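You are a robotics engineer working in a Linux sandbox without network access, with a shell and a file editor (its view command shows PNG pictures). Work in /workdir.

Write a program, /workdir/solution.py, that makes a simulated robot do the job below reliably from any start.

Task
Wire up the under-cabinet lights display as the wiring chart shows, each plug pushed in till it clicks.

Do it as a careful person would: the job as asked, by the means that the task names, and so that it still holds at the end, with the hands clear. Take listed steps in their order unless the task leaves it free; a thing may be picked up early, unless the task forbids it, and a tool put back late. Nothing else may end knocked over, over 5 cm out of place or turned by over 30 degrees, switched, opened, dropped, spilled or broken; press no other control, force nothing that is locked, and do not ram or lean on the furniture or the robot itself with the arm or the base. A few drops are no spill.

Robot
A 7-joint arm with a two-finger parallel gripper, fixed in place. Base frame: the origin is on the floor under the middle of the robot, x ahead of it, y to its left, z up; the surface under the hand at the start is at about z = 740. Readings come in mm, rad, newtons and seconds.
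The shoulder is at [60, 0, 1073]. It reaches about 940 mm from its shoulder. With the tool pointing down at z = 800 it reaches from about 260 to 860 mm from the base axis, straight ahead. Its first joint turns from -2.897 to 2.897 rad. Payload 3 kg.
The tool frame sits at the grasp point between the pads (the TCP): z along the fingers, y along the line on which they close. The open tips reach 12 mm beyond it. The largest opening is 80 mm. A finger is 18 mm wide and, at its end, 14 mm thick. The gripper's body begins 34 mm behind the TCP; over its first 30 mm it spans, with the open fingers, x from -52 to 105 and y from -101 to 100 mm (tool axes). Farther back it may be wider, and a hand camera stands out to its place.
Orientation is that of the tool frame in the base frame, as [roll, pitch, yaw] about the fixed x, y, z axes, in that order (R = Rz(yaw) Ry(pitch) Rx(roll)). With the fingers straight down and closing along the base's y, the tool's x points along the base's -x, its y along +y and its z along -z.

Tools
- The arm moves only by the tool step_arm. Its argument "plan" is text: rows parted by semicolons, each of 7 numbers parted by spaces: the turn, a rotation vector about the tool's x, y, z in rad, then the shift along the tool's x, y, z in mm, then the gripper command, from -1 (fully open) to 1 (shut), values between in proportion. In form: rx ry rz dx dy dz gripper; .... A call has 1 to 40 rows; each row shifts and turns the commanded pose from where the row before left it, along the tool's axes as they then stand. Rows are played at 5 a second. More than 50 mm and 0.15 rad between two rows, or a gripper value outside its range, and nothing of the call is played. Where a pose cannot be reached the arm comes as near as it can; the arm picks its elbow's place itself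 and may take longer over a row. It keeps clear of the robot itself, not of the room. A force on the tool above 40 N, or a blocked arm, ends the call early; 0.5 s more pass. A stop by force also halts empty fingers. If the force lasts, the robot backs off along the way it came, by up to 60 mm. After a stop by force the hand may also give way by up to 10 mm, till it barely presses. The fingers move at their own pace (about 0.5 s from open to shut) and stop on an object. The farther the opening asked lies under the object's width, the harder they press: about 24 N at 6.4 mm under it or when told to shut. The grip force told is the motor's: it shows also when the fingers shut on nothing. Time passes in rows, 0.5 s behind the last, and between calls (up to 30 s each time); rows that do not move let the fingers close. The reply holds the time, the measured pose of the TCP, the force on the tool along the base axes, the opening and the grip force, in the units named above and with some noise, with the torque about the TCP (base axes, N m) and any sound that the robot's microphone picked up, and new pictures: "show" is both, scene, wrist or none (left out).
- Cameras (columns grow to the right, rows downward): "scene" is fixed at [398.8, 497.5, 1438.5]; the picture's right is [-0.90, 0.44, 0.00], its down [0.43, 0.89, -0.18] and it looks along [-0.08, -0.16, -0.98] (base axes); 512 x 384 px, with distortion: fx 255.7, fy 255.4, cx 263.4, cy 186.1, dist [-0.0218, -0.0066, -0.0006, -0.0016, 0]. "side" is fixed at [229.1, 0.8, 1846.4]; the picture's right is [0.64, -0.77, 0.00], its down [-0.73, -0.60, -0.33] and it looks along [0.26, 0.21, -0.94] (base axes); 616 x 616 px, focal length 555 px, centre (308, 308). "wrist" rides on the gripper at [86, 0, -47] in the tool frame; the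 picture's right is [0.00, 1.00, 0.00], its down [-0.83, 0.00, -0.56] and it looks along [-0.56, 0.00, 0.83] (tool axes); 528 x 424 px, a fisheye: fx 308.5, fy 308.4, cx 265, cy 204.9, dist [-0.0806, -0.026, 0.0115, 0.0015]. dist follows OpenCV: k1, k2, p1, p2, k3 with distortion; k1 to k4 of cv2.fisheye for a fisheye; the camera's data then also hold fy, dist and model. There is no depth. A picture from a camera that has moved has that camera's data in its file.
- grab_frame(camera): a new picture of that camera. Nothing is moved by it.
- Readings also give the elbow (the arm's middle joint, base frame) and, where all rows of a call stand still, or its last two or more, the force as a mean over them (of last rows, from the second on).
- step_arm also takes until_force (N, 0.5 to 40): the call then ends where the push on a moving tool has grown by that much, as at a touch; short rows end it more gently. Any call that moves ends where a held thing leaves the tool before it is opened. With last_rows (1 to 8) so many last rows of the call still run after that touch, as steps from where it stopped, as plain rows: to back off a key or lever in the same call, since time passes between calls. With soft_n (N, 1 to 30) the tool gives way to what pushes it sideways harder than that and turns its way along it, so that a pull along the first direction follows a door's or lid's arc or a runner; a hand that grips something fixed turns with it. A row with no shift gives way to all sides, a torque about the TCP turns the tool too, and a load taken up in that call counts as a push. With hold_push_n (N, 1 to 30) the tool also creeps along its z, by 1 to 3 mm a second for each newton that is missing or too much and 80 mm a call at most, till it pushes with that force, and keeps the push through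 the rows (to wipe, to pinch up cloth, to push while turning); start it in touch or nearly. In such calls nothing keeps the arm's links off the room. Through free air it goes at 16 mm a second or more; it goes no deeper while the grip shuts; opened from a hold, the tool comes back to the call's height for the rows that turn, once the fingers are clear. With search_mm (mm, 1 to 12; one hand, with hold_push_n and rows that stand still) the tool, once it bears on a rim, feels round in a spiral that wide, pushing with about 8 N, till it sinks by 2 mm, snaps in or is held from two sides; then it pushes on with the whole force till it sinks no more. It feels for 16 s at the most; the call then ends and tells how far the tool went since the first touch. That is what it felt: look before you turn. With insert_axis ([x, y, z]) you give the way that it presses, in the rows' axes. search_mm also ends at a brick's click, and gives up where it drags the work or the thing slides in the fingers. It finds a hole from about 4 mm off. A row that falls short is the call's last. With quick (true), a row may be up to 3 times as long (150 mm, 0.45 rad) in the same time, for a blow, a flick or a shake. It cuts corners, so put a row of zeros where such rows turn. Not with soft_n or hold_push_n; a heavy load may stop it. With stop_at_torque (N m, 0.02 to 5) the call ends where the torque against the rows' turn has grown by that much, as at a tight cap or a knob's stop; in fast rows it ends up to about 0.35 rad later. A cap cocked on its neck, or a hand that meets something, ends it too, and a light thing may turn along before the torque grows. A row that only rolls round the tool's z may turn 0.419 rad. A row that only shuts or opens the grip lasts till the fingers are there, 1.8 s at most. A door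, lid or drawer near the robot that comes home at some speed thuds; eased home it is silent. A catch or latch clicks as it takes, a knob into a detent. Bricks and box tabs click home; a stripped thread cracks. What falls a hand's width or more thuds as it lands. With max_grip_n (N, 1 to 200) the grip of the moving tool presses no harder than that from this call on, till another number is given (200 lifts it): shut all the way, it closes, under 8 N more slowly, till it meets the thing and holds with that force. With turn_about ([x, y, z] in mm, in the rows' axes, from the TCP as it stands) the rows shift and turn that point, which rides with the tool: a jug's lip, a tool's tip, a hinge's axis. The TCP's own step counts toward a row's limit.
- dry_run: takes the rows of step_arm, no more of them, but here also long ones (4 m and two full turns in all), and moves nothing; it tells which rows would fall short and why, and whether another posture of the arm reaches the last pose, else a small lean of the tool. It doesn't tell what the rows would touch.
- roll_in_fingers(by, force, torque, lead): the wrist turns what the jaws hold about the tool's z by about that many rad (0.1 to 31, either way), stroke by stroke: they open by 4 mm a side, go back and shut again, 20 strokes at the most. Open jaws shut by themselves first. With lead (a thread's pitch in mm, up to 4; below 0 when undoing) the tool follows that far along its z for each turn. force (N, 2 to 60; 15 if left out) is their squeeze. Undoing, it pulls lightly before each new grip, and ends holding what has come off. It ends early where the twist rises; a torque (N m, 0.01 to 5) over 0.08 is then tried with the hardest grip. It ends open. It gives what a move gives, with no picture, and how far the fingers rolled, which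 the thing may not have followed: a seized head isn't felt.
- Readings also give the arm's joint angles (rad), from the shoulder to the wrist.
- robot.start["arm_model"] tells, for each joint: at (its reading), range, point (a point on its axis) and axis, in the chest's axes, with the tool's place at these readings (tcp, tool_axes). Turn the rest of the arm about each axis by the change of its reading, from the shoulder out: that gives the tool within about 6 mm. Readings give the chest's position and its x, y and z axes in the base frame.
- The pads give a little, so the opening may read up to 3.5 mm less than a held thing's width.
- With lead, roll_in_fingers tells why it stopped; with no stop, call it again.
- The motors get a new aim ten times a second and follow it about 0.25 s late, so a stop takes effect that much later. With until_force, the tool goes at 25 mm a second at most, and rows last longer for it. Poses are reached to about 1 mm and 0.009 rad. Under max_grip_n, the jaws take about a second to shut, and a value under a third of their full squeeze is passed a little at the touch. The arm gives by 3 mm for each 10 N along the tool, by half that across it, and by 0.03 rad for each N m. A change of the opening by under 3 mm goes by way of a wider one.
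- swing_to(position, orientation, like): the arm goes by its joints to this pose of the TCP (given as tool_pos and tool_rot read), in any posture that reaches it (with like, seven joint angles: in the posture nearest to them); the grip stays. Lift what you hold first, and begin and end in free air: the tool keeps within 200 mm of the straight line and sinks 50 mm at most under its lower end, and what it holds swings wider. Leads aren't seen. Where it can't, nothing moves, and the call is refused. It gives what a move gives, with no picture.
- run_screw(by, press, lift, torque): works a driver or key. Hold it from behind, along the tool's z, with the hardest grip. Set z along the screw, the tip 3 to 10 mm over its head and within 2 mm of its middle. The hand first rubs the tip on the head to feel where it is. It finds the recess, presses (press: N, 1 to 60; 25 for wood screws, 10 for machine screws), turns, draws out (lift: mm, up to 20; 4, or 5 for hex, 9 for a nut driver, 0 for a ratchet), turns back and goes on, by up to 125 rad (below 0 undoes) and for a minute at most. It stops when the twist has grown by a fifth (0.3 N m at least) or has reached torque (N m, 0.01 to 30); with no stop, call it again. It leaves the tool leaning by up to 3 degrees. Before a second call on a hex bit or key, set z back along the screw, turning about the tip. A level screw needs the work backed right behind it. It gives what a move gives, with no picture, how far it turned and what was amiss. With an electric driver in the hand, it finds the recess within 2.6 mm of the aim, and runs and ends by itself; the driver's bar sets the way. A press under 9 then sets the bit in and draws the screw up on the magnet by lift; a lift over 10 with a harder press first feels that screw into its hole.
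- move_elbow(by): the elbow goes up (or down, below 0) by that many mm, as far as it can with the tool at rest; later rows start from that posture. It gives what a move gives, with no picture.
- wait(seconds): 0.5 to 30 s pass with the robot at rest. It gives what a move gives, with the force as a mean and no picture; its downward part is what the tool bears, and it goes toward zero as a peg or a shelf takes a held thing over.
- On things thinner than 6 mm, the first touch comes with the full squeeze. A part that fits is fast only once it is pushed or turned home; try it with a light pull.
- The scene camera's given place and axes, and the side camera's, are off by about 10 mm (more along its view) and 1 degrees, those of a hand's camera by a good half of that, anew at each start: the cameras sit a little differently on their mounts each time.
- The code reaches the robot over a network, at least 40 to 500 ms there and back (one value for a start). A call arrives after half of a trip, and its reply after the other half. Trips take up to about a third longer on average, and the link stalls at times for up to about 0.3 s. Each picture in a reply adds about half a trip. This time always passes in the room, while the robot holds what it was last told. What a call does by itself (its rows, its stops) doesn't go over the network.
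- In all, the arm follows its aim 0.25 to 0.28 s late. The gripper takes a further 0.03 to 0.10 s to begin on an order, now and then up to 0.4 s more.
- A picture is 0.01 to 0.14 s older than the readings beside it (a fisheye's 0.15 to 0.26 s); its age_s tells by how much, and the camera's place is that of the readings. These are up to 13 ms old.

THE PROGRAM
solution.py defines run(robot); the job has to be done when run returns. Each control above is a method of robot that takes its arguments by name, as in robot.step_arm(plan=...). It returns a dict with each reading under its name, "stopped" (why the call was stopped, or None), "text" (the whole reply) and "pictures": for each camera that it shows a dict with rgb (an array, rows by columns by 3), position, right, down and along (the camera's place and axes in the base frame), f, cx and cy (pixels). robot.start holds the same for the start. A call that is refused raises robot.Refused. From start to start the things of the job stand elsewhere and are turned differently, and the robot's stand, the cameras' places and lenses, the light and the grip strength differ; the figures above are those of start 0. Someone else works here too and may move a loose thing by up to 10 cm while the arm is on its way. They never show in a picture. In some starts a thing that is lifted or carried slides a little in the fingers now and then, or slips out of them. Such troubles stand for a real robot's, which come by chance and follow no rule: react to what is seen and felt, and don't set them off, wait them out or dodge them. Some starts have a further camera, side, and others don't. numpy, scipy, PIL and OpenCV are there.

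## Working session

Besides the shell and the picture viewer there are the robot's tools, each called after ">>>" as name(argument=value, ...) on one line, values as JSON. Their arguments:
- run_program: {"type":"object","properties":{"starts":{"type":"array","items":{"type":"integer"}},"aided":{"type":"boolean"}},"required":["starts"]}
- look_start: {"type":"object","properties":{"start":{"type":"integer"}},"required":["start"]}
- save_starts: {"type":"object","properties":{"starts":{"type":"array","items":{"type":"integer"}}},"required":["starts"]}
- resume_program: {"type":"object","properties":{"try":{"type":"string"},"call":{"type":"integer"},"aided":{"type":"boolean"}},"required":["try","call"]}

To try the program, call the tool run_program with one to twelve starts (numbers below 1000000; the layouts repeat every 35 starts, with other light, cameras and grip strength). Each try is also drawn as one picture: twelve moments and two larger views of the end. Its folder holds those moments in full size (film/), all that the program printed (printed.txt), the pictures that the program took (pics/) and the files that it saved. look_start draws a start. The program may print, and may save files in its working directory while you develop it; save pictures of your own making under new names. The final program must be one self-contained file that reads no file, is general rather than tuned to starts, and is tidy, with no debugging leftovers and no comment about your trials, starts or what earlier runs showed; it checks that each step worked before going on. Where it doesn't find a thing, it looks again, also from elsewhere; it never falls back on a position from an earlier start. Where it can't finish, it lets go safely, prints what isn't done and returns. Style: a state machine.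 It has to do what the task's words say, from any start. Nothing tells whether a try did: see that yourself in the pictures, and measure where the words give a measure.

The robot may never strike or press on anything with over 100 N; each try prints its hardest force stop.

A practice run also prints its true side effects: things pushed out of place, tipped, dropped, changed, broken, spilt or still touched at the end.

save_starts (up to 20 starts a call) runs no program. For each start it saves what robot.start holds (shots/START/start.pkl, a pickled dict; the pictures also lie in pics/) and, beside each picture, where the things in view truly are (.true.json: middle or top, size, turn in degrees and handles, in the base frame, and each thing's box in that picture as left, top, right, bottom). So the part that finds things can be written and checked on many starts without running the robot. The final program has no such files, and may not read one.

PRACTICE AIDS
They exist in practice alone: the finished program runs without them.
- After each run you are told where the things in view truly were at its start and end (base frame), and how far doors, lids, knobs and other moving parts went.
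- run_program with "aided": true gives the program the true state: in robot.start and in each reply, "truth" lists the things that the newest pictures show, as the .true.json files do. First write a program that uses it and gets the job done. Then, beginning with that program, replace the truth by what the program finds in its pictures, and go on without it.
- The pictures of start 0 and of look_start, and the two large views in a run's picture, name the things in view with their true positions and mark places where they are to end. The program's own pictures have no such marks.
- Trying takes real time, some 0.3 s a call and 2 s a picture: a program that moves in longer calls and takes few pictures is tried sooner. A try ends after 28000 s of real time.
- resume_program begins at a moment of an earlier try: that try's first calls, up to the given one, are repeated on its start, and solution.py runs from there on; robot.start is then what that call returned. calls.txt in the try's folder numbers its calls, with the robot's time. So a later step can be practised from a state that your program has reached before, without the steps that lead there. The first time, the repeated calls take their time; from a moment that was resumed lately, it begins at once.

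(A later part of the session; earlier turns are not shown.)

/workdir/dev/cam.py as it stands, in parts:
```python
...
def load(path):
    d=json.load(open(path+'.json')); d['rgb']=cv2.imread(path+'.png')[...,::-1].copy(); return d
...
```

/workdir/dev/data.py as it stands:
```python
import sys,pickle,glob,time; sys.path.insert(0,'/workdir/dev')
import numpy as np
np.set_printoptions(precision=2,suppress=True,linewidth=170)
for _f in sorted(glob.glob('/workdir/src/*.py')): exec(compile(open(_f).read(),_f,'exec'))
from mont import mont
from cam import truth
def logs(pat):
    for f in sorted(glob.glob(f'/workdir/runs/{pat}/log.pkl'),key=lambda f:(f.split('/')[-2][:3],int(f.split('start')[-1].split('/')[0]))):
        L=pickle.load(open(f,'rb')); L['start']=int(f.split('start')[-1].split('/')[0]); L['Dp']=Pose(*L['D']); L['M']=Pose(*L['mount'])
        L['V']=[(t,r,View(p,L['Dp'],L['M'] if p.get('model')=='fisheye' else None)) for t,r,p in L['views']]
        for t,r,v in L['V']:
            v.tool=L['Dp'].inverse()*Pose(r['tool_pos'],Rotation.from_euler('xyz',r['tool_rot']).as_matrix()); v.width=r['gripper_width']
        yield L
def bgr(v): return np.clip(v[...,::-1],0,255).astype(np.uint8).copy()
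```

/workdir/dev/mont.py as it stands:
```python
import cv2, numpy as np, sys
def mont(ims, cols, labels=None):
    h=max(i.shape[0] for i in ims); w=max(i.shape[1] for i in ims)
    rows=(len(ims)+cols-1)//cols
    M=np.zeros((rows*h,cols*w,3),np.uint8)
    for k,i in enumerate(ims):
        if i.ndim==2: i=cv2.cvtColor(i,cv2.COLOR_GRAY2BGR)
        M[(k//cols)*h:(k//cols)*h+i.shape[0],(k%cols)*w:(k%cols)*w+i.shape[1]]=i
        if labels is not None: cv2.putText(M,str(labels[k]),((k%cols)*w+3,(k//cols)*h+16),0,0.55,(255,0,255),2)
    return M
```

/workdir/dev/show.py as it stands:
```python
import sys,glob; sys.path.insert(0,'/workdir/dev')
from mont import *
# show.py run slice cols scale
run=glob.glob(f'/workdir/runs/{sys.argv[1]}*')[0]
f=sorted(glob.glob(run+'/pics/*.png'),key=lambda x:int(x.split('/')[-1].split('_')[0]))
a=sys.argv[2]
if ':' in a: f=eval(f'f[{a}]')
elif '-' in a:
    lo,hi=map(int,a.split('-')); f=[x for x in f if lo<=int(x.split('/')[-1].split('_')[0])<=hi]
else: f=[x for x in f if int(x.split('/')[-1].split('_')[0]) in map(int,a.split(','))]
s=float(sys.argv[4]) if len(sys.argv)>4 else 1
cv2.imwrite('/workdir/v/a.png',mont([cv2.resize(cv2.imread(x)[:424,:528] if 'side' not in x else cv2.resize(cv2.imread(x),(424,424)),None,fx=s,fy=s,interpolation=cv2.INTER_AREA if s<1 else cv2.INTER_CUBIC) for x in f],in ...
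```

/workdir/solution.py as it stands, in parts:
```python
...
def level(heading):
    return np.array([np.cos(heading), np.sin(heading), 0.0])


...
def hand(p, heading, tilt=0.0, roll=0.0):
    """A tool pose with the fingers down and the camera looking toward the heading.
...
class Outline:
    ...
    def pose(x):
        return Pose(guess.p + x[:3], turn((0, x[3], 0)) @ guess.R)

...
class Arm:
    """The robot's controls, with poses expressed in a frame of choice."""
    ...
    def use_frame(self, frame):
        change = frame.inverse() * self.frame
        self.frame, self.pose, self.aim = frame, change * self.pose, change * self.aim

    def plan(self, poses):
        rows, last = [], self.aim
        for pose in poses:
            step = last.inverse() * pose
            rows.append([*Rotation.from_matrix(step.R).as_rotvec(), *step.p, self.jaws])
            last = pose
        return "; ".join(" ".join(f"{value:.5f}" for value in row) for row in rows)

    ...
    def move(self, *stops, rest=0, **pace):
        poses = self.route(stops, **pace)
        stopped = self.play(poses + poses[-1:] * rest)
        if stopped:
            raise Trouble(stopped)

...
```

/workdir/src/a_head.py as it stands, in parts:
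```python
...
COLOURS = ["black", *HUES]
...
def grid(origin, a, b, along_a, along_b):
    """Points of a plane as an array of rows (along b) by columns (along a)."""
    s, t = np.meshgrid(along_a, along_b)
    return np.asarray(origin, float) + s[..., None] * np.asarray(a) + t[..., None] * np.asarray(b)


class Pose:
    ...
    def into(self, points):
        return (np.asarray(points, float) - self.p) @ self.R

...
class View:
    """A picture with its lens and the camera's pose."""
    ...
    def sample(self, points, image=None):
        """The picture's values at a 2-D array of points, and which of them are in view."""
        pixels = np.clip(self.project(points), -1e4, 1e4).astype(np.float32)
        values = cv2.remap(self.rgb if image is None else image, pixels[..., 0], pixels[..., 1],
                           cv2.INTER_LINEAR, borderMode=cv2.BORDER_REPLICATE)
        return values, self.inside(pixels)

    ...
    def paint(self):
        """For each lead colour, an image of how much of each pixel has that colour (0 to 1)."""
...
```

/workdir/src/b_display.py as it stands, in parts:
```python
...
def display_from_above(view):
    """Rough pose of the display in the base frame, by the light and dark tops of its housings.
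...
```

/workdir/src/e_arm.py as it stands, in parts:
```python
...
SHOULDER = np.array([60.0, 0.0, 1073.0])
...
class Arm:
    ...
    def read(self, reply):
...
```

View /workdir/v/a.png

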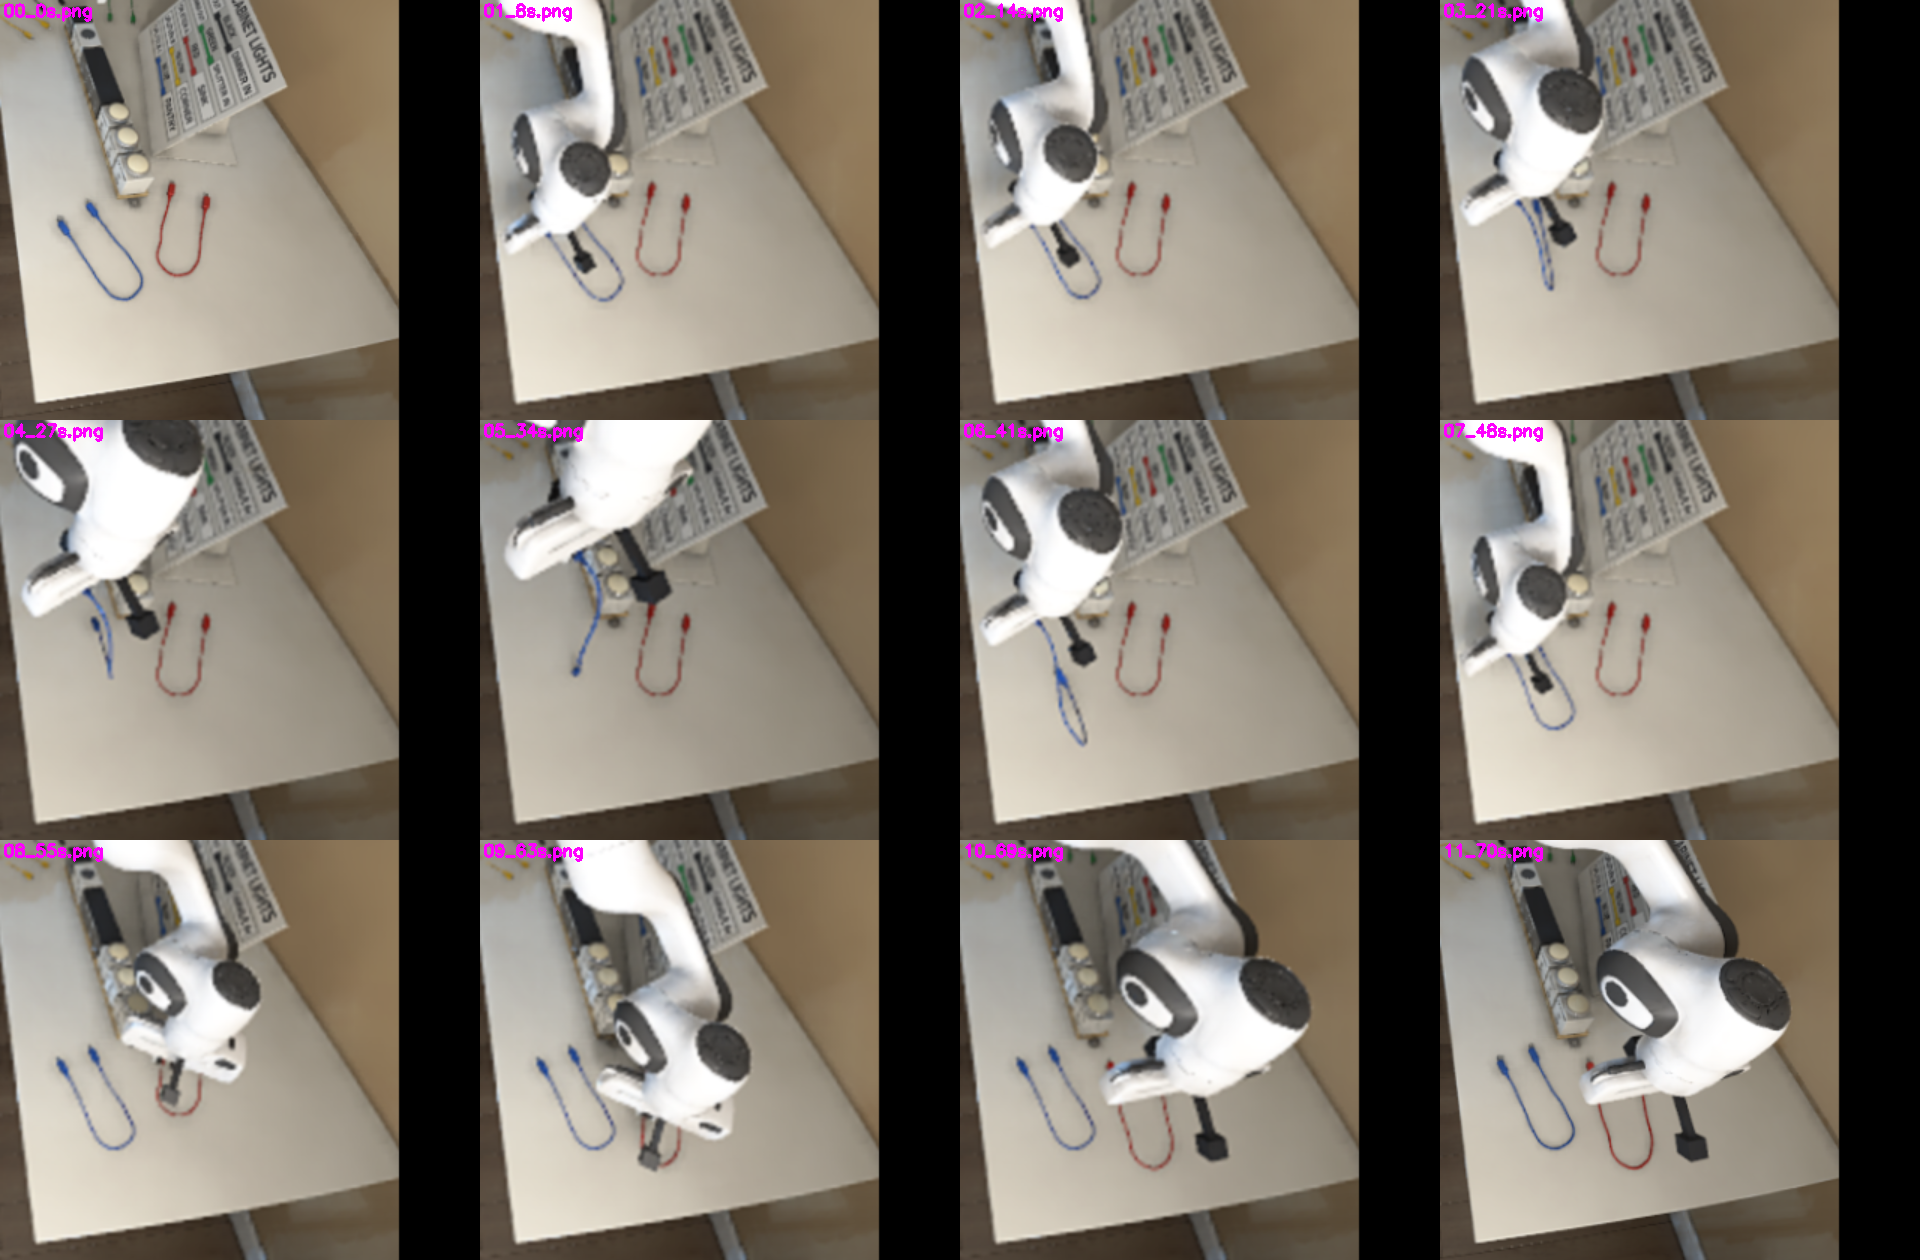

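```bash
cd /workdir && python -c "
exec(open('dev/data.py').read())
ims=[];lab=[]
for L in logs('006*'):
    vs=[v for t,r,v in L['V'] if t=='survey']
    v=vs[3]
    im,seen=v.sample(grid((0,0,5),(1,0,0),(0,1,0),np.arange(400,860,1.15),np.arange(260,-240,-1.15)))
    ims.append(bgr(im*seen[...,None])); lab.append(L['start'])
cv2.imwrite('v/a.png',mont(ims,4,lab))
out={}
for i in range(40):
    S=pickle.load(open(f'shots/{i}/start.pkl','rb'))
    s,D=display_from_above(View(S['pictures']['scene']))
    out[i]=(D.p,D.R)
    print(i,round(np.degrees(D.yaw)),'sh',D.into(SHOULDER)[:2].round(),'cam',D.into(S['pictures']['scene']['position']).round(),'tool',D.into(S['tool_pos']).round(), D.into(S['pictures']['side']['position']).round() if 'side' in S['pictures'] else '')
pickle.dump(out,open('dev/D.pkl','wb'))
" | sed 's/\. / /g; s/  */ /g'
```

```text
0 -48 sh [ 182 -476.] cam [ 39 108 698.] tool [-62 -85 301.] [ 295 -350 1106.]
1 -42 sh [ 100 -521.] cam [-210 65 700.] tool [ 445 -251 300.] [-611 -386 1146.]
2 -46 sh [ 259 -489.] cam [ 959 -683 708.] tool [216 -47 326.] [ 784 -576 889.]
3 -44 sh [ 250 -549.] cam [150 45 699.] tool [ 334 -164 339.] [-380 -415 850.]
4 -88 sh [ 160 -423.] cam [ 665 -101 700.] tool [-65 -65 330.] [ 408 -336 1133.]
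5 -88 sh [ 174 -376.] cam [ 674 -227 701.] tool [ 88 -29 326.] [ 779 -419 960.]
6 -44 sh [ 199 -531.] cam [ 97 64 698.] tool [ -73 -247 268.] [ 742 -633 826.]
7 -88 sh [ 76 -414.] cam [ 575 -269 540.] tool [ 34 -32 276.] [ 379 -270 1145.]
8 -88 sh [ 108 -361.] cam [-371 2 702.] tool [ 395 -129 259.] [-422 -375 796.]
9 -88 sh [ 178 -418.] cam [682 -94 700.] tool [-88 -64 282.] [ 463 -383 1136.]
10 -46 sh [ 183 -482.] cam [ 771 -576 703.] tool [ -24 -181 297.] [ 87 -481 1458.]
11 -44 sh [ 255 -494.] cam [154 100 699.] tool [ 380 -144 324.] [-230 -541 888.]
12 -44 sh [ 139 -538.] cam [ 37 54 699.] tool [ -17 -172 348.] [ -58 -439 1452.]
13 -90 sh [ 127 -366.] cam [ 620 -375 700.] tool [ 68 -4 299.] [1029 -508 672.]
14 -90 sh [ 259 -414.] cam [ 752 -257 700.] tool [ 35 37 353.] [-521 -523 679.]
15 -90 sh [ 277 -456.] cam [ 770 -118 700.] tool [ 22 -135 285.] [ 923 -572 663.]
16 -94 sh [ 120 -418.] cam [ 749 -213 540.] tool [-180 -108 291.] [ 314 -330 1126.]
17 -48 sh [ 187 -489.] cam [-295 -55 702.] tool [ 343 -173 353.] [ 412 -228 1146.]
18 -92 sh [ 148 -424.] cam [-498 -279 705.] tool [ 451 -103 367.] [ 787 -614 775.]
19 -92 sh [ 184 -434.] cam [ 819 -251 701.] tool [133 -12 263.] [ 898 -595 647.]
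20 -44 sh [ 143 -551.] cam [-307 -84 702.] tool [ 303 -234 271.] [-681 -712 959.]
21 -44 sh [ 212 -502.] cam [ 6 201 698.] tool [149 -11 327.] [ 507 -424 1089.]
22 -88 sh [ 118 -434.] cam [-367 -256 701.] tool [ 405 -104 287.] [ 368 -661 1419.]
23 -88 sh [ 166 -430.] cam [ 818 -112 702.] tool [-59 -95 357.] [ 340 -354 1114.]
24 -92 sh [ 312 -472.] cam [ 951 -455 543.] tool [ 488 -110 334.] [-595 -741 967.]
25 -88 sh [ 112 -422.] cam [-529 -402 703.] tool [ 41 -58 360.] [ 455 -394 1095.]
26 -42 sh [ 224 -514.] cam [ 43 191 539.] tool [205 5 311.] [ 170 -370 1502.]
27 -48 sh [ 283 -535.] cam [ 30 148 699.] tool [ 219 -116 356.] [ 976 -421 744.]
28 -44 sh [ 204 -493.] cam [ -3 208 699.] tool [-166 -205 327.] [ 256 -312 1122.]
29 -44 sh [ 242 -498.] cam [ 36 199 540.] tool [ 65 -85 265.] [ 394 -549 1459.]
30 -90 sh [ 265 -462.] cam [-378 -125 700.] tool [ 331 -141 300.] [-521 -368 823.]
31 -88 sh [ 77 -390.] cam [ 570 -412 701.] tool [ 52 81 324.] [ 753 -576 862.]
32 -92 sh [ 70 -426.] cam [-579 -281 702.] tool [-16 32 342.] [ 347 -366 1151.]
33 -90 sh [ 187 -372.] cam [ 829 -207 702.] tool [ 55 -43 333.] [ 450 -342 1094.]
34 -90 sh [ 295 -432.] cam [ 786 -437 702.] tool [-137 -169 285.] [ 398 -249 1156.]
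35 -42 sh [ 170 -482.] cam [-11 223 700.] tool [-109 -53 321.] [ 353 -390 1095.]
36 -48 sh [ 127 -564.] cam [-244 -17 541.] tool [-178 -224 284.] [ 242 -355 1121.]
37 -46 sh [ 225 -490.] cam [ 812 -582 707.] tool [126 24 321.] [ 548 -317 1102.]
38 -44 sh [ 250 -540.] cam [148 50 699.] tool [ 433 -262 343.] [ -50 -480 1404.]
39 -92 sh [ 189 -410.] cam [ 676 -225 543.] tool [-211 -81 292.] [ 563 -298 1100.]
```

View /workdir/v/a.png

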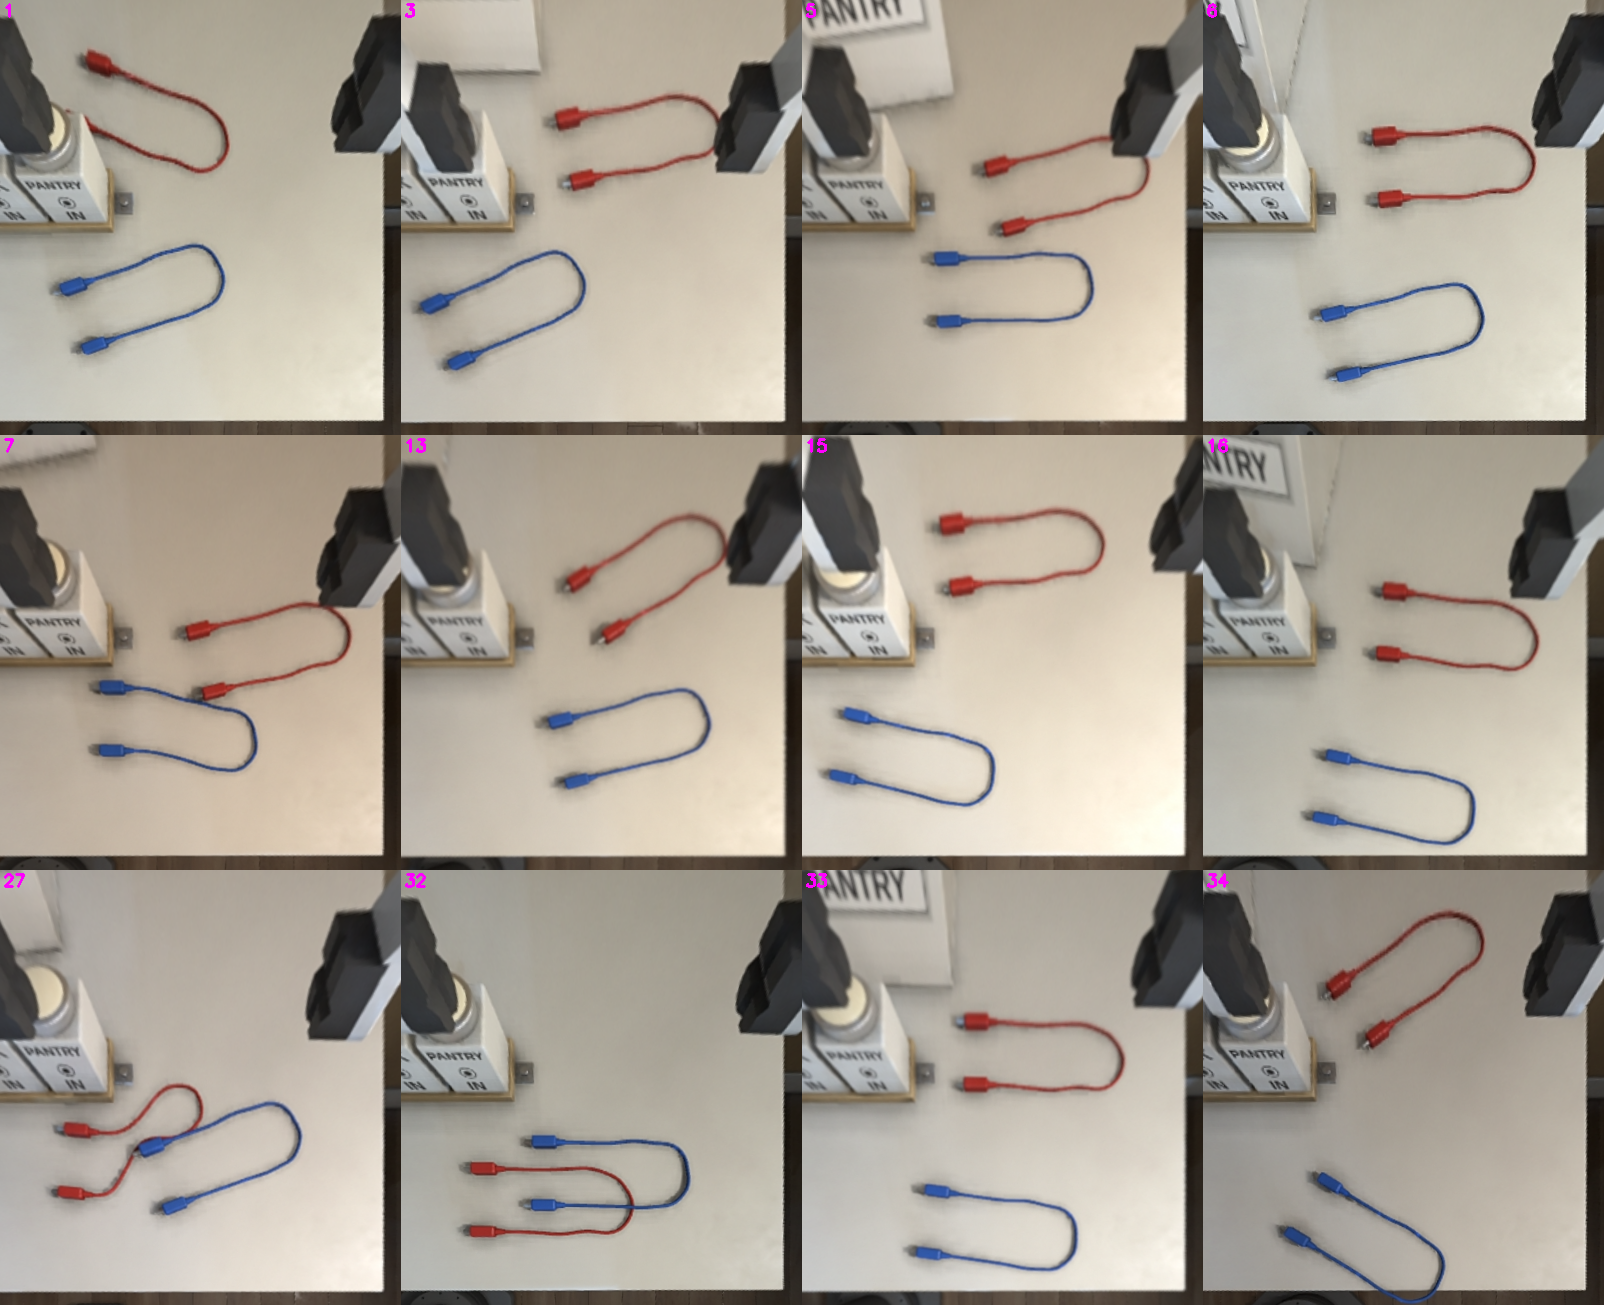

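```bash
cd /workdir && cat > dev/exp4.py <<'EOF'

F=np.pi/2; TILT=0.12
def run(robot):
    import time
    np.set_printoptions(precision=1,suppress=True,linewidth=160)
    out=open('out.txt','w')
    def P(*a): print(*a,file=out,flush=True)
    arm=Arm(robot); P(robot.start['arm_model']['range'])
    s,D=display_from_above(View(robot.start['pictures']['scene']))
    arm.use_frame(D)
    H=hand((245,-10,200),F,0); arm.move(H); q0=arm.reply['joint angles']; P(q0)
    sh=D.into(SHOULDER)
    first=True
    for r in (190,230,300,450,600,720,780):
        res=[]
        for tw in (-1.0,-2.0,-2.3,-2.6,-2.9,2.0,3.3):
            b=2.1; p=sh+r*level(b); p[2]=130
            mid=hand((H.p+p)/2,b+tw/2,0)
            t=time.time()
            rep=robot.dry_run(plan=arm.plan([mid,hand(p,b+tw,.12),hand((*p[:2],14),b+tw,.12)]))
            if first or (r==780 and tw==-2.9) or (r==190 and tw==-2.9): P({k:v for k,v in rep.items()},time.time()-t); first=False
            res.append(rep['text'][:60].replace('\n','|'))
        P(r,res)
    p=sh+260*level(2.1); p[2]=130
    arm.move(hand(p,2.1-2.4,0)); P(arm.reply['joint angles'],arm.reply['elbow'],arm.reply['t'],arm.pose.p-p)
    arm.move(H); P(arm.reply['joint angles'],arm.reply['t'])
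    p=sh+220*level(1.6); p[2]=130
    arm.move(hand(p,1.6,0.2)); P(arm.reply['joint angles'],arm.reply['elbow'],arm.reply['t'],arm.pose.p-p)
    arm.move(H); P(arm.reply['joint angles'],arm.reply['t'])
    T=D*H
    r=robot.swing_to(position=list(T.p),orientation=list(Rotation.from_matrix(T.R).as_euler('xyz')),like=q0); P(r['text']); P(T.p)
EOF
cat src/*.py dev/exp4.py > solution.py
```

```text
(no output)
```

>>> run_program(starts=[4], aided=true)

```text
start 4: the program ran to its end; ended at 40 s after 55 calls; force stops 0; side effects: none; picture: runs/010_start4/film.png
truly, at the start (base frame, mm): black lead middle [419.0, 379.0, 743.0]; black plug middle [480.0, 289.0, 746.0], turned -165.0 degrees; black plug middle [411.0, 270.0, 746.0], turned -165.0 degrees; green lead middle [588.0, 332.0, 743.0]; green plug middle [667.0, 257.0, 746.0], turned -153.0 degrees; green plug middle [603.0, 224.0, 746.0], turned -153.0 degrees; red lead middle [612.0, -541.0, 743.0]; red plug middle [600.0, -433.0, 746.0], turned -13.0 degrees; red plug middle [670.0, -449.0, 746.0], turned -13.0 degrees; yellow lead middle [361.0, 291.0, 743.0]; yellow plug middle [386.0, 180.0, 746.0], turned 166.0 degrees; yellow plug middle [316.0, 198.0, 746.0], turned 166.0 degrees; blue lead middle [334.0, -393.0, 743.0]; blue plug middle [346.0, -285.0, 746.0], turned -26.0 degrees; blue plug middle [411.0, -316.0, 746.0], turned -26.0 degrees
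truly, at the end (base frame, mm): black lead middle [419.0, 379.0, 743.0]; black plug middle [480.0, 289.0, 746.0], turned -165.0 degrees; black plug middle [411.0, 270.0, 746.0], turned -165.0 degrees; green lead middle [588.0, 332.0, 743.0]; green plug middle [667.0, 257.0, 746.0], turned -153.0 degrees; green plug middle [603.0, 224.0, 746.0], turned -153.0 degrees; red lead middle [612.0, -541.0, 743.0]; red plug middle [600.0, -433.0, 746.0], turned -13.0 degrees; red plug middle [670.0, -449.0, 746.0], turned -13.0 degrees; yellow lead middle [361.0, 291.0, 743.0]; yellow plug middle [386.0, 180.0, 746.0], turned 166.0 degrees; yellow plug middle [316.0, 198.0, 746.0], turned 166.0 degrees; blue lead middle [334.0, -393.0, 743.0]; blue plug middle [346.0, -285.0, 746.0], turned -26.0 degrees; blue plug middle [411.0, -316.0, 746.0], turned -26.0 degrees; wiring chart middle [769.0, -183.0, 873.0], turned -85.0 degrees
```

```bash
cd /workdir && cat runs/010*/out.txt
```

```text
[[-2.86234, 2.86234], [-1.72788, 1.72788], [-2.86234, 2.86234], [0.10472, 3.03687], [-2.86234, 2.86234], [-0.57596, 3.12414], [-3.64774, 2.07694]]
[0.271, -0.175, -0.45, 2.634, -0.124, 0.67, -0.11]
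{'stopped': None, 'text': 'would fall short: row 2, 3 (row 2: joint 4 at its end (1 is at the shoulder); short by 125.0 mm and 0.401 rad; no clear posture reaches the last pose from here; it does with the tool turned by [-0.227, 0.105, -0.035] rad about the base axes)', 'would fall short': 'row 2, 3 (row 2: joint 4 at its end (1 is at the shoulder); short by 125.0 mm and 0.401 rad; no clear posture reaches the last pose from here; it does with the tool turned by [-0.227, 0.105, -0.035] rad about the base axes)', 'truth': [{'name': 'black lead', 'centre': [419.0, 379.0, 743.0], 'corners': [[426.0, 441.0, 742.0], [381.0, 431.0, 742.0], [405.0, 291.0, 746.0], [475.0, 310.0, 746.0]], 'top_z': 746.0}, {'name': 'black plug', 'centre': [480.0, 289.0, 746.0], 'size': [13.0, 13.0, 48.0], 'yaw': -165.0, 'tilt': 90, 'foot_top_z': [740.0, 753.0]}, {'name': 'black plug', 'centre': [411.0, 270.0, 746.0], 'size': [13.0, 13.0, 48.0], 'yaw': -165.0, 'tilt': 90, 'foot_top_z': [740.0, 753.0]}, {'name': 'green lead', 'centre': [588.0, 332.0, 743.0], 'corners': [[581.0, 394.0, 742.0], [540.0, 375.0, 742.0], [593.0, 243.0, 746.0], [657.0, 276.0, 746.0]], 'top_z': 746.0}, {'name': 'green plug', 'centre': [667.0, 257.0, 746.0], 'size': [13.0, 13.0, 48.0], 'yaw': -153.0, 'tilt': 90, 'foot_top_z': [740.0, 753.0]}, {'name': 'green plug', 'centre': [603.0, 224.0, 746.0], 'size': [13.0, 13.0, 48.0], 'yaw': -153.0, 'tilt': 90, 'foot_top_z': [740.0, 753.0]}, {'name': 'red lead', 'centre': [612.0, -541.0, 743.0], 'corners': [[595.0, -454.0, 746.0], [572.0, -592.0, 742.0], [624.0, -599.0, 742.0], [665.0, -470.0, 746.0]], 'top_z': 746.0}, {'name': 'red plug', 'centre': [600.0, -433.0, 746.0], 'size': [13.0, 13.0, 48.0], 'yaw': -13.0, 'tilt': 90, 'foot_top_z': [740.0, 753.0]}, {'name': 'red plug', 'centre':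 [670.0, -449.0, 746.0], 'size': [13.0, 13.0, 48.0], 'yaw': -13.0, 'tilt': 90, 'foot_top_z': [740.0, 753.0]}, {'name': 'yellow lead', 'centre': [361.0, 291.0, 743.0], 'corners': [[336.0, 356.0, 742.0], [321.0, 219.0, 746.0], [391.0, 201.0, 746.0], [382.0, 346.0, 742.0]], 'top_z': 746.0}, {'name': 'yellow plug', 'centre': [386.0, 180.0, 746.0], 'size': [13.0, 13.0, 48.0], 'yaw': 166.0, 'tilt': 90, 'foot_top_z': [740.0, 753.0]}, {'name': 'yellow plug', 'centre': [316.0, 198.0, 746.0], 'size': [13.0, 13.0, 48.0], 'yaw': 166.0, 'tilt': 90, 'foot_top_z': [740.0, 753.0]}, {'name': 'blue lead', 'centre': [334.0, -393.0, 743.0], 'corners': [[337.0, -304.0, 746.0], [285.0, -427.0, 742.0], [337.0, -454.0, 742.0], [401.0, -336.0, 746.0]], 'top_z': 746.0}, {'name': 'blue plug', 'centre': [346.0, -285.0, 746.0], 'size': [13.0, 13.0, 48.0], 'yaw': -26.0, 'tilt': 90, 'foot_top_z': [740.0, 753.0]}, {'name': 'blue plug', 'centre': [411.0, -316.0, 746.0], 'size': [13.0, 13.0, 48.0], 'yaw': -26.0, 'tilt': 90, 'foot_top_z': [740.0, 753.0]}, {'name': 'wiring chart', 'centre': [769.0, -183.0, 873.0], 'size': [420.0, 193.0, 265.0], 'yaw': -85.0, 'tilt': 0, 'foot_top_z': [740.0, 1005.0]}], 'pictures': {}} 0.2664206027984619
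{'stopped': None, 'text': 'would fall short: row 2, 3 (row 2: joint 2, 4 at its end (1 is at the shoulder); short by 107.0 mm and 0.977 rad; another posture of the arm reaches the last pose)', 'would fall short': 'row 2, 3 (row 2: joint 2, 4 at its end (1 is at the shoulder); short by 107.0 mm and 0.977 rad; another posture of the arm reaches the last pose)', 'truth': [{'name': 'black lead', 'centre': [419.0, 379.0, 743.0], 'corners': [[426.0, 441.0, 742.0], [381.0, 431.0, 742.0], [405.0, 291.0, 746.0], [475.0, 310.0, 746.0]], 'top_z': 746.0}, {'name': 'black plug', 'centre': [480.0, 289.0, 746.0], 'size': [13.0, 13.0, 48.0], 'yaw': -165.0, 'tilt': 90, 'foot_top_z': [740.0, 753.0]}, {'name': 'black plug', 'centre': [411.0, 270.0, 746.0], 'size': [13.0, 13.0, 48.0], 'yaw': -165.0, 'tilt': 90, 'foot_top_z': [740.0, 753.0]}, {'name': 'green lead', 'centre': [588.0, 332.0, 743.0], 'corners': [[581.0, 394.0, 742.0], [540.0, 375.0, 742.0], [593.0, 243.0, 746.0], [657.0, 276.0, 746.0]], 'top_z': 746.0}, {'name': 'green plug', 'centre': [667.0, 257.0, 746.0], 'size': [13.0, 13.0, 48.0], 'yaw': -153.0, 'tilt': 90, 'foot_top_z': [740.0, 753.0]}, {'name': 'green plug', 'centre': [603.0, 224.0, 746.0], 'size': [13.0, 13.0, 48.0], 'yaw': -153.0, 'tilt': 90, 'foot_top_z': [740.0, 753.0]}, {'name': 'red lead', 'centre': [612.0, -541.0, 743.0], 'corners': [[595.0, -454.0, 746.0], [572.0, -592.0, 742.0], [624.0, -599.0, 742.0], [665.0, -470.0, 746.0]], 'top_z': 746.0}, {'name': 'red plug', 'centre': [600.0, -433.0, 746.0], 'size': [13.0, 13.0, 48.0], 'yaw': -13.0, 'tilt': 90, 'foot_top_z': [740.0, 753.0]}, {'name': 'red plug', 'centre': [670.0, -449.0, 746.0], 'size': [13.0, 13.0, 48.0], 'yaw': -13.0, 'tilt': 90, 'foot_top_z': [740.0, 753.0]}, {'name': 'yellow lead', 'centre': [361.0, 291.0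, 743.0], 'corners': [[336.0, 356.0, 742.0], [321.0, 219.0, 746.0], [391.0, 201.0, 746.0], [382.0, 346.0, 742.0]], 'top_z': 746.0}, {'name': 'yellow plug', 'centre': [386.0, 180.0, 746.0], 'size': [13.0, 13.0, 48.0], 'yaw': 166.0, 'tilt': 90, 'foot_top_z': [740.0, 753.0]}, {'name': 'yellow plug', 'centre': [316.0, 198.0, 746.0], 'size': [13.0, 13.0, 48.0], 'yaw': 166.0, 'tilt': 90, 'foot_top_z': [740.0, 753.0]}, {'name': 'blue lead', 'centre': [334.0, -393.0, 743.0], 'corners': [[337.0, -304.0, 746.0], [285.0, -427.0, 742.0], [337.0, -454.0, 742.0], [401.0, -336.0, 746.0]], 'top_z': 746.0}, {'name': 'blue plug', 'centre': [346.0, -285.0, 746.0], 'size': [13.0, 13.0, 48.0], 'yaw': -26.0, 'tilt': 90, 'foot_top_z': [740.0, 753.0]}, {'name': 'blue plug', 'centre': [411.0, -316.0, 746.0], 'size': [13.0, 13.0, 48.0], 'yaw': -26.0, 'tilt': 90, 'foot_top_z': [740.0, 753.0]}, {'name': 'wiring chart', 'centre': [769.0, -183.0, 873.0], 'size': [420.0, 193.0, 265.0], 'yaw': -85.0, 'tilt': 0, 'foot_top_z': [740.0, 1005.0]}], 'pictures': {}} 0.2969489097595215
190 ['would fall short: row 2, 3 (row 2: joint 4 at its end (1 is ', 'would fall short: row 2, 3 (row 2: joint 2, 4 at its end (1 ', 'would fall short: row 2, 3 (row 2: joint 2, 4 at its end (1 ', 'would fall short: row 2, 3 (row 2: joint 2, 4 at its end (1 ', 'would fall short: row 2, 3 (row 2: joint 2, 4 at its end (1 ', 'would fall short: row 2, 3 (row 2: joint 2, 4 at its end (1 ', 'would fall short: row 2, 3 (row 2: joint 2, 4 at its end (1 ']
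230 ['would fall short: row 2, 3 (row 2: the arm would meet the ro', 'would fall short: row 2, 3 (row 2: the arm would meet the ro', 'would fall short: row 2, 3 (row 2: the arm would meet the ro', 'would fall short: row 2, 3 (row 2: joint 4, 7 at its end (1 ', 'would fall short: row 2, 3 (row 2: the arm would meet the ro', 'would fall short: row 2, 3 (row 2: the arm would meet the ro', 'would fall short: row 2, 3 (row 2: the arm would meet the ro']
300 ['every row is in reach', 'every row is in reach', 'every row is in reach', 'every row is in reach', 'would fall short: row 2 (row 2: the arm would meet the robot', 'every row is in reach', 'every row is in reach']
450 ['every row is in reach', 'every row is in reach', 'every row is in reach', 'every row is in reach', 'every row is in reach', 'every row is in reach', 'every row is in reach']
600 ['every row is in reach', 'every row is in reach', 'every row is in reach', 'every row is in reach', 'would fall short: row 2, 3 (row 2: joint 2, 7 at its end (1 ', 'every row is in reach', 'every row is in reach']
720 ['every row is in reach', 'every row is in reach', 'every row is in reach', 'would fall short: row 2, 3 (row 2: joint 7 at its end (1 is ', 'would fall short: row 2, 3 (row 2: joint 7 at its end (1 is ', 'every row is in reach', 'every row is in reach']
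{'stopped': None, 'text': 'would fall short: row 2, 3 (row 2: joint 7 at its end (1 is at the shoulder); short by 59.0 mm and 0.314 rad; no clear posture reaches the last pose from here; it does with the tool turned by [0.384, -0.367, 0.0] rad about the base axes)', 'would fall short': 'row 2, 3 (row 2: joint 7 at its end (1 is at the shoulder); short by 59.0 mm and 0.314 rad; no clear posture reaches the last pose from here; it does with the tool turned by [0.384, -0.367, 0.0] rad about the base axes)', 'truth': [{'name': 'black lead', 'centre': [419.0, 379.0, 743.0], 'corners': [[426.0, 441.0, 742.0], [381.0, 431.0, 742.0], [405.0, 291.0, 746.0], [475.0, 310.0, 746.0]], 'top_z': 746.0}, {'name': 'black plug', 'centre': [480.0, 289.0, 746.0], 'size': [13.0, 13.0, 48.0], 'yaw': -165.0, 'tilt': 90, 'foot_top_z': [740.0, 753.0]}, {'name': 'black plug', 'centre': [411.0, 270.0, 746.0], 'size': [13.0, 13.0, 48.0], 'yaw': -165.0, 'tilt': 90, 'foot_top_z': [740.0, 753.0]}, {'name': 'green lead', 'centre': [588.0, 332.0, 743.0], 'corners': [[581.0, 394.0, 742.0], [540.0, 375.0, 742.0], [593.0, 243.0, 746.0], [657.0, 276.0, 746.0]], 'top_z': 746.0}, {'name': 'green plug', 'centre': [667.0, 257.0, 746.0], 'size': [13.0, 13.0, 48.0], 'yaw': -153.0, 'tilt': 90, 'foot_top_z': [740.0, 753.0]}, {'name': 'green plug', 'centre': [603.0, 224.0, 746.0], 'size': [13.0, 13.0, 48.0], 'yaw': -153.0, 'tilt': 90, 'foot_top_z': [740.0, 753.0]}, {'name': 'red lead', 'centre': [612.0, -541.0, 743.0], 'corners': [[595.0, -454.0, 746.0], [572.0, -592.0, 742.0], [624.0, -599.0, 742.0], [665.0, -470.0, 746.0]], 'top_z': 746.0}, {'name': 'red plug', 'centre': [600.0, -433.0, 746.0], 'size': [13.0, 13.0, 48.0], 'yaw': -13.0, 'tilt': 90, 'foot_top_z': [740.0, 753.0]}, {'name': 'red plug', 'centre': [670.0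, -449.0, 746.0], 'size': [13.0, 13.0, 48.0], 'yaw': -13.0, 'tilt': 90, 'foot_top_z': [740.0, 753.0]}, {'name': 'yellow lead', 'centre': [361.0, 291.0, 743.0], 'corners': [[336.0, 356.0, 742.0], [321.0, 219.0, 746.0], [391.0, 201.0, 746.0], [382.0, 346.0, 742.0]], 'top_z': 746.0}, {'name': 'yellow plug', 'centre': [386.0, 180.0, 746.0], 'size': [13.0, 13.0, 48.0], 'yaw': 166.0, 'tilt': 90, 'foot_top_z': [740.0, 753.0]}, {'name': 'yellow plug', 'centre': [316.0, 198.0, 746.0], 'size': [13.0, 13.0, 48.0], 'yaw': 166.0, 'tilt': 90, 'foot_top_z': [740.0, 753.0]}, {'name': 'blue lead', 'centre': [334.0, -393.0, 743.0], 'corners': [[337.0, -304.0, 746.0], [285.0, -427.0, 742.0], [337.0, -454.0, 742.0], [401.0, -336.0, 746.0]], 'top_z': 746.0}, {'name': 'blue plug', 'centre': [346.0, -285.0, 746.0], 'size': [13.0, 13.0, 48.0], 'yaw': -26.0, 'tilt': 90, 'foot_top_z': [740.0, 753.0]}, {'name': 'blue plug', 'centre': [411.0, -316.0, 746.0], 'size': [13.0, 13.0, 48.0], 'yaw': -26.0, 'tilt': 90, 'foot_top_z': [740.0, 753.0]}, {'name': 'wiring chart', 'centre': [769.0, -183.0, 873.0], 'size': [420.0, 193.0, 265.0], 'yaw': -85.0, 'tilt': 0, 'foot_top_z': [740.0, 1005.0]}], 'pictures': {}} 0.46381449699401855
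780 ['every row is in reach', 'every row is in reach', 'would fall short: row 3 (row 3: joint 2, 7 at its end (1 is ', 'would fall short: row 2, 3 (row 2: joint 7 at its end (1 is ', 'would fall short: row 2, 3 (row 2: joint 7 at its end (1 is ', 'every row is in reach', 'would fall short: row 3 (row 3: the arm is stretched; short ']
[1.148, -0.71, -1.103, 3.033, -1.005, 0.764, -2.541] [53.8, -191.0, 1337.5] 23.2 [43.6 37.9 13.6]
[0.646, -0.216, -0.838, 2.621, -0.258, 0.688, -0.01] 29.6
[-1.031, -1.515, 1.47, 3.033, 1.573, 1.454, -0.99] [-32.9, 310.6, 1099.4] 34.1 [29.8 63.8 21.4]
[-1.663, -1.344, 1.4, 2.51, 1.293, 1.491, -1.075] 35.9
t: 40.0
tool_pos: [476.0, -70.6, 939.7]
tool_rot: [-3.14, 0.0, -3.105]
wrist_force: [0.3, 1.1, -0.5]
wrist_torque: [0.01, 0.01, -0.02]
gripper_width: 79.8
gripper_force: 0.1
joint angles: [0.241, -0.171, -0.419, 2.634, -0.115, 0.667, -0.119]
elbow: [87.2, -29.0, 1396.7]
chest position: [0.0, -0.0, 1072.9]
chest axes: [[1.0, 0.0, 0.0], [0.0, 1.0, 0.0], [0.0, 0.0, 1.0]]
[476.  -70.3 940. ]
```

```bash
cd /workdir && ls runs/007_start31 runs/007_start31/pics | head -40; grep -v '^ *$' runs/007_start31/printed.txt | head -3; python dev/show.py 007_start31 -3: 3 1; cp v/a.png v/b.png; python -c "
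exec(open('dev/data.py').read())
ims=[]
for L in logs('007_start[12]*'):
    for t,r,v in [x for x in L['V'] if x[0] in('after','survey')][1:6:2]:
        P=grid((0,0,5),(1,0,0),(0,1,0),v.pose.p[0]+np.arange(-264,264,1.),v.pose.p[1]+np.arange(170,-170,-1.))
        im,seen=v.sample(P); ims.append(bgr(im*seen[...,None]))
        c=sum(v.sample(P,v.paint[k])[0][...,None]*np.array(col) for k,col in zip(COLOURS,[(255,255,255),(255,0,0),(255,255,0),(0,255,0),(60,60,255)]))
        ims.append(bgr(c*seen[...,None]))
a=mont(ims,4); b=cv2.imread('v/b.png'); b=np.pad(b,((0,0),(0,a.shape[1]-b.shape[1]),(0,0)))
cv2.imwrite('v/a.png',cv2.resize(np.vstack([b,a]),None,fx=.85,fy=.85,interpolation=cv2.INTER_AREA))
"
```

```text
runs/007_start31:
calls.txt
film
film.png
log.pkl
pics
printed.txt
solution.py

runs/007_start31/pics:
000_scene.json
000_scene.png
000_side.json
000_side.png
000_wrist.json
000_wrist.png
002_wrist.json
002_wrist.png
005_wrist.json
005_wrist.png
007_wrist.json
007_wrist.png
010_wrist.json
010_wrist.png
012_wrist.json
012_wrist.png
015_wrist.json
015_wrist.png
017_wrist.json
017_wrist.png
020_wrist.json
020_wrist.png
022_wrist.json
022_wrist.png
025_wrist.json
025_wrist.png
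027_wrist.json
027_wrist.png
030_wrist.json
030_wrist.png
2.792246490365879 44 0.11320637683873258 [429.3  75.4 740.1] -90.02597587998274 [-0.1 -5.7 13.3] [-0.159, 0.127, -0.33, 2.731, -0.161, 0.517, -0.337]
Traceback (most recent call last):
```

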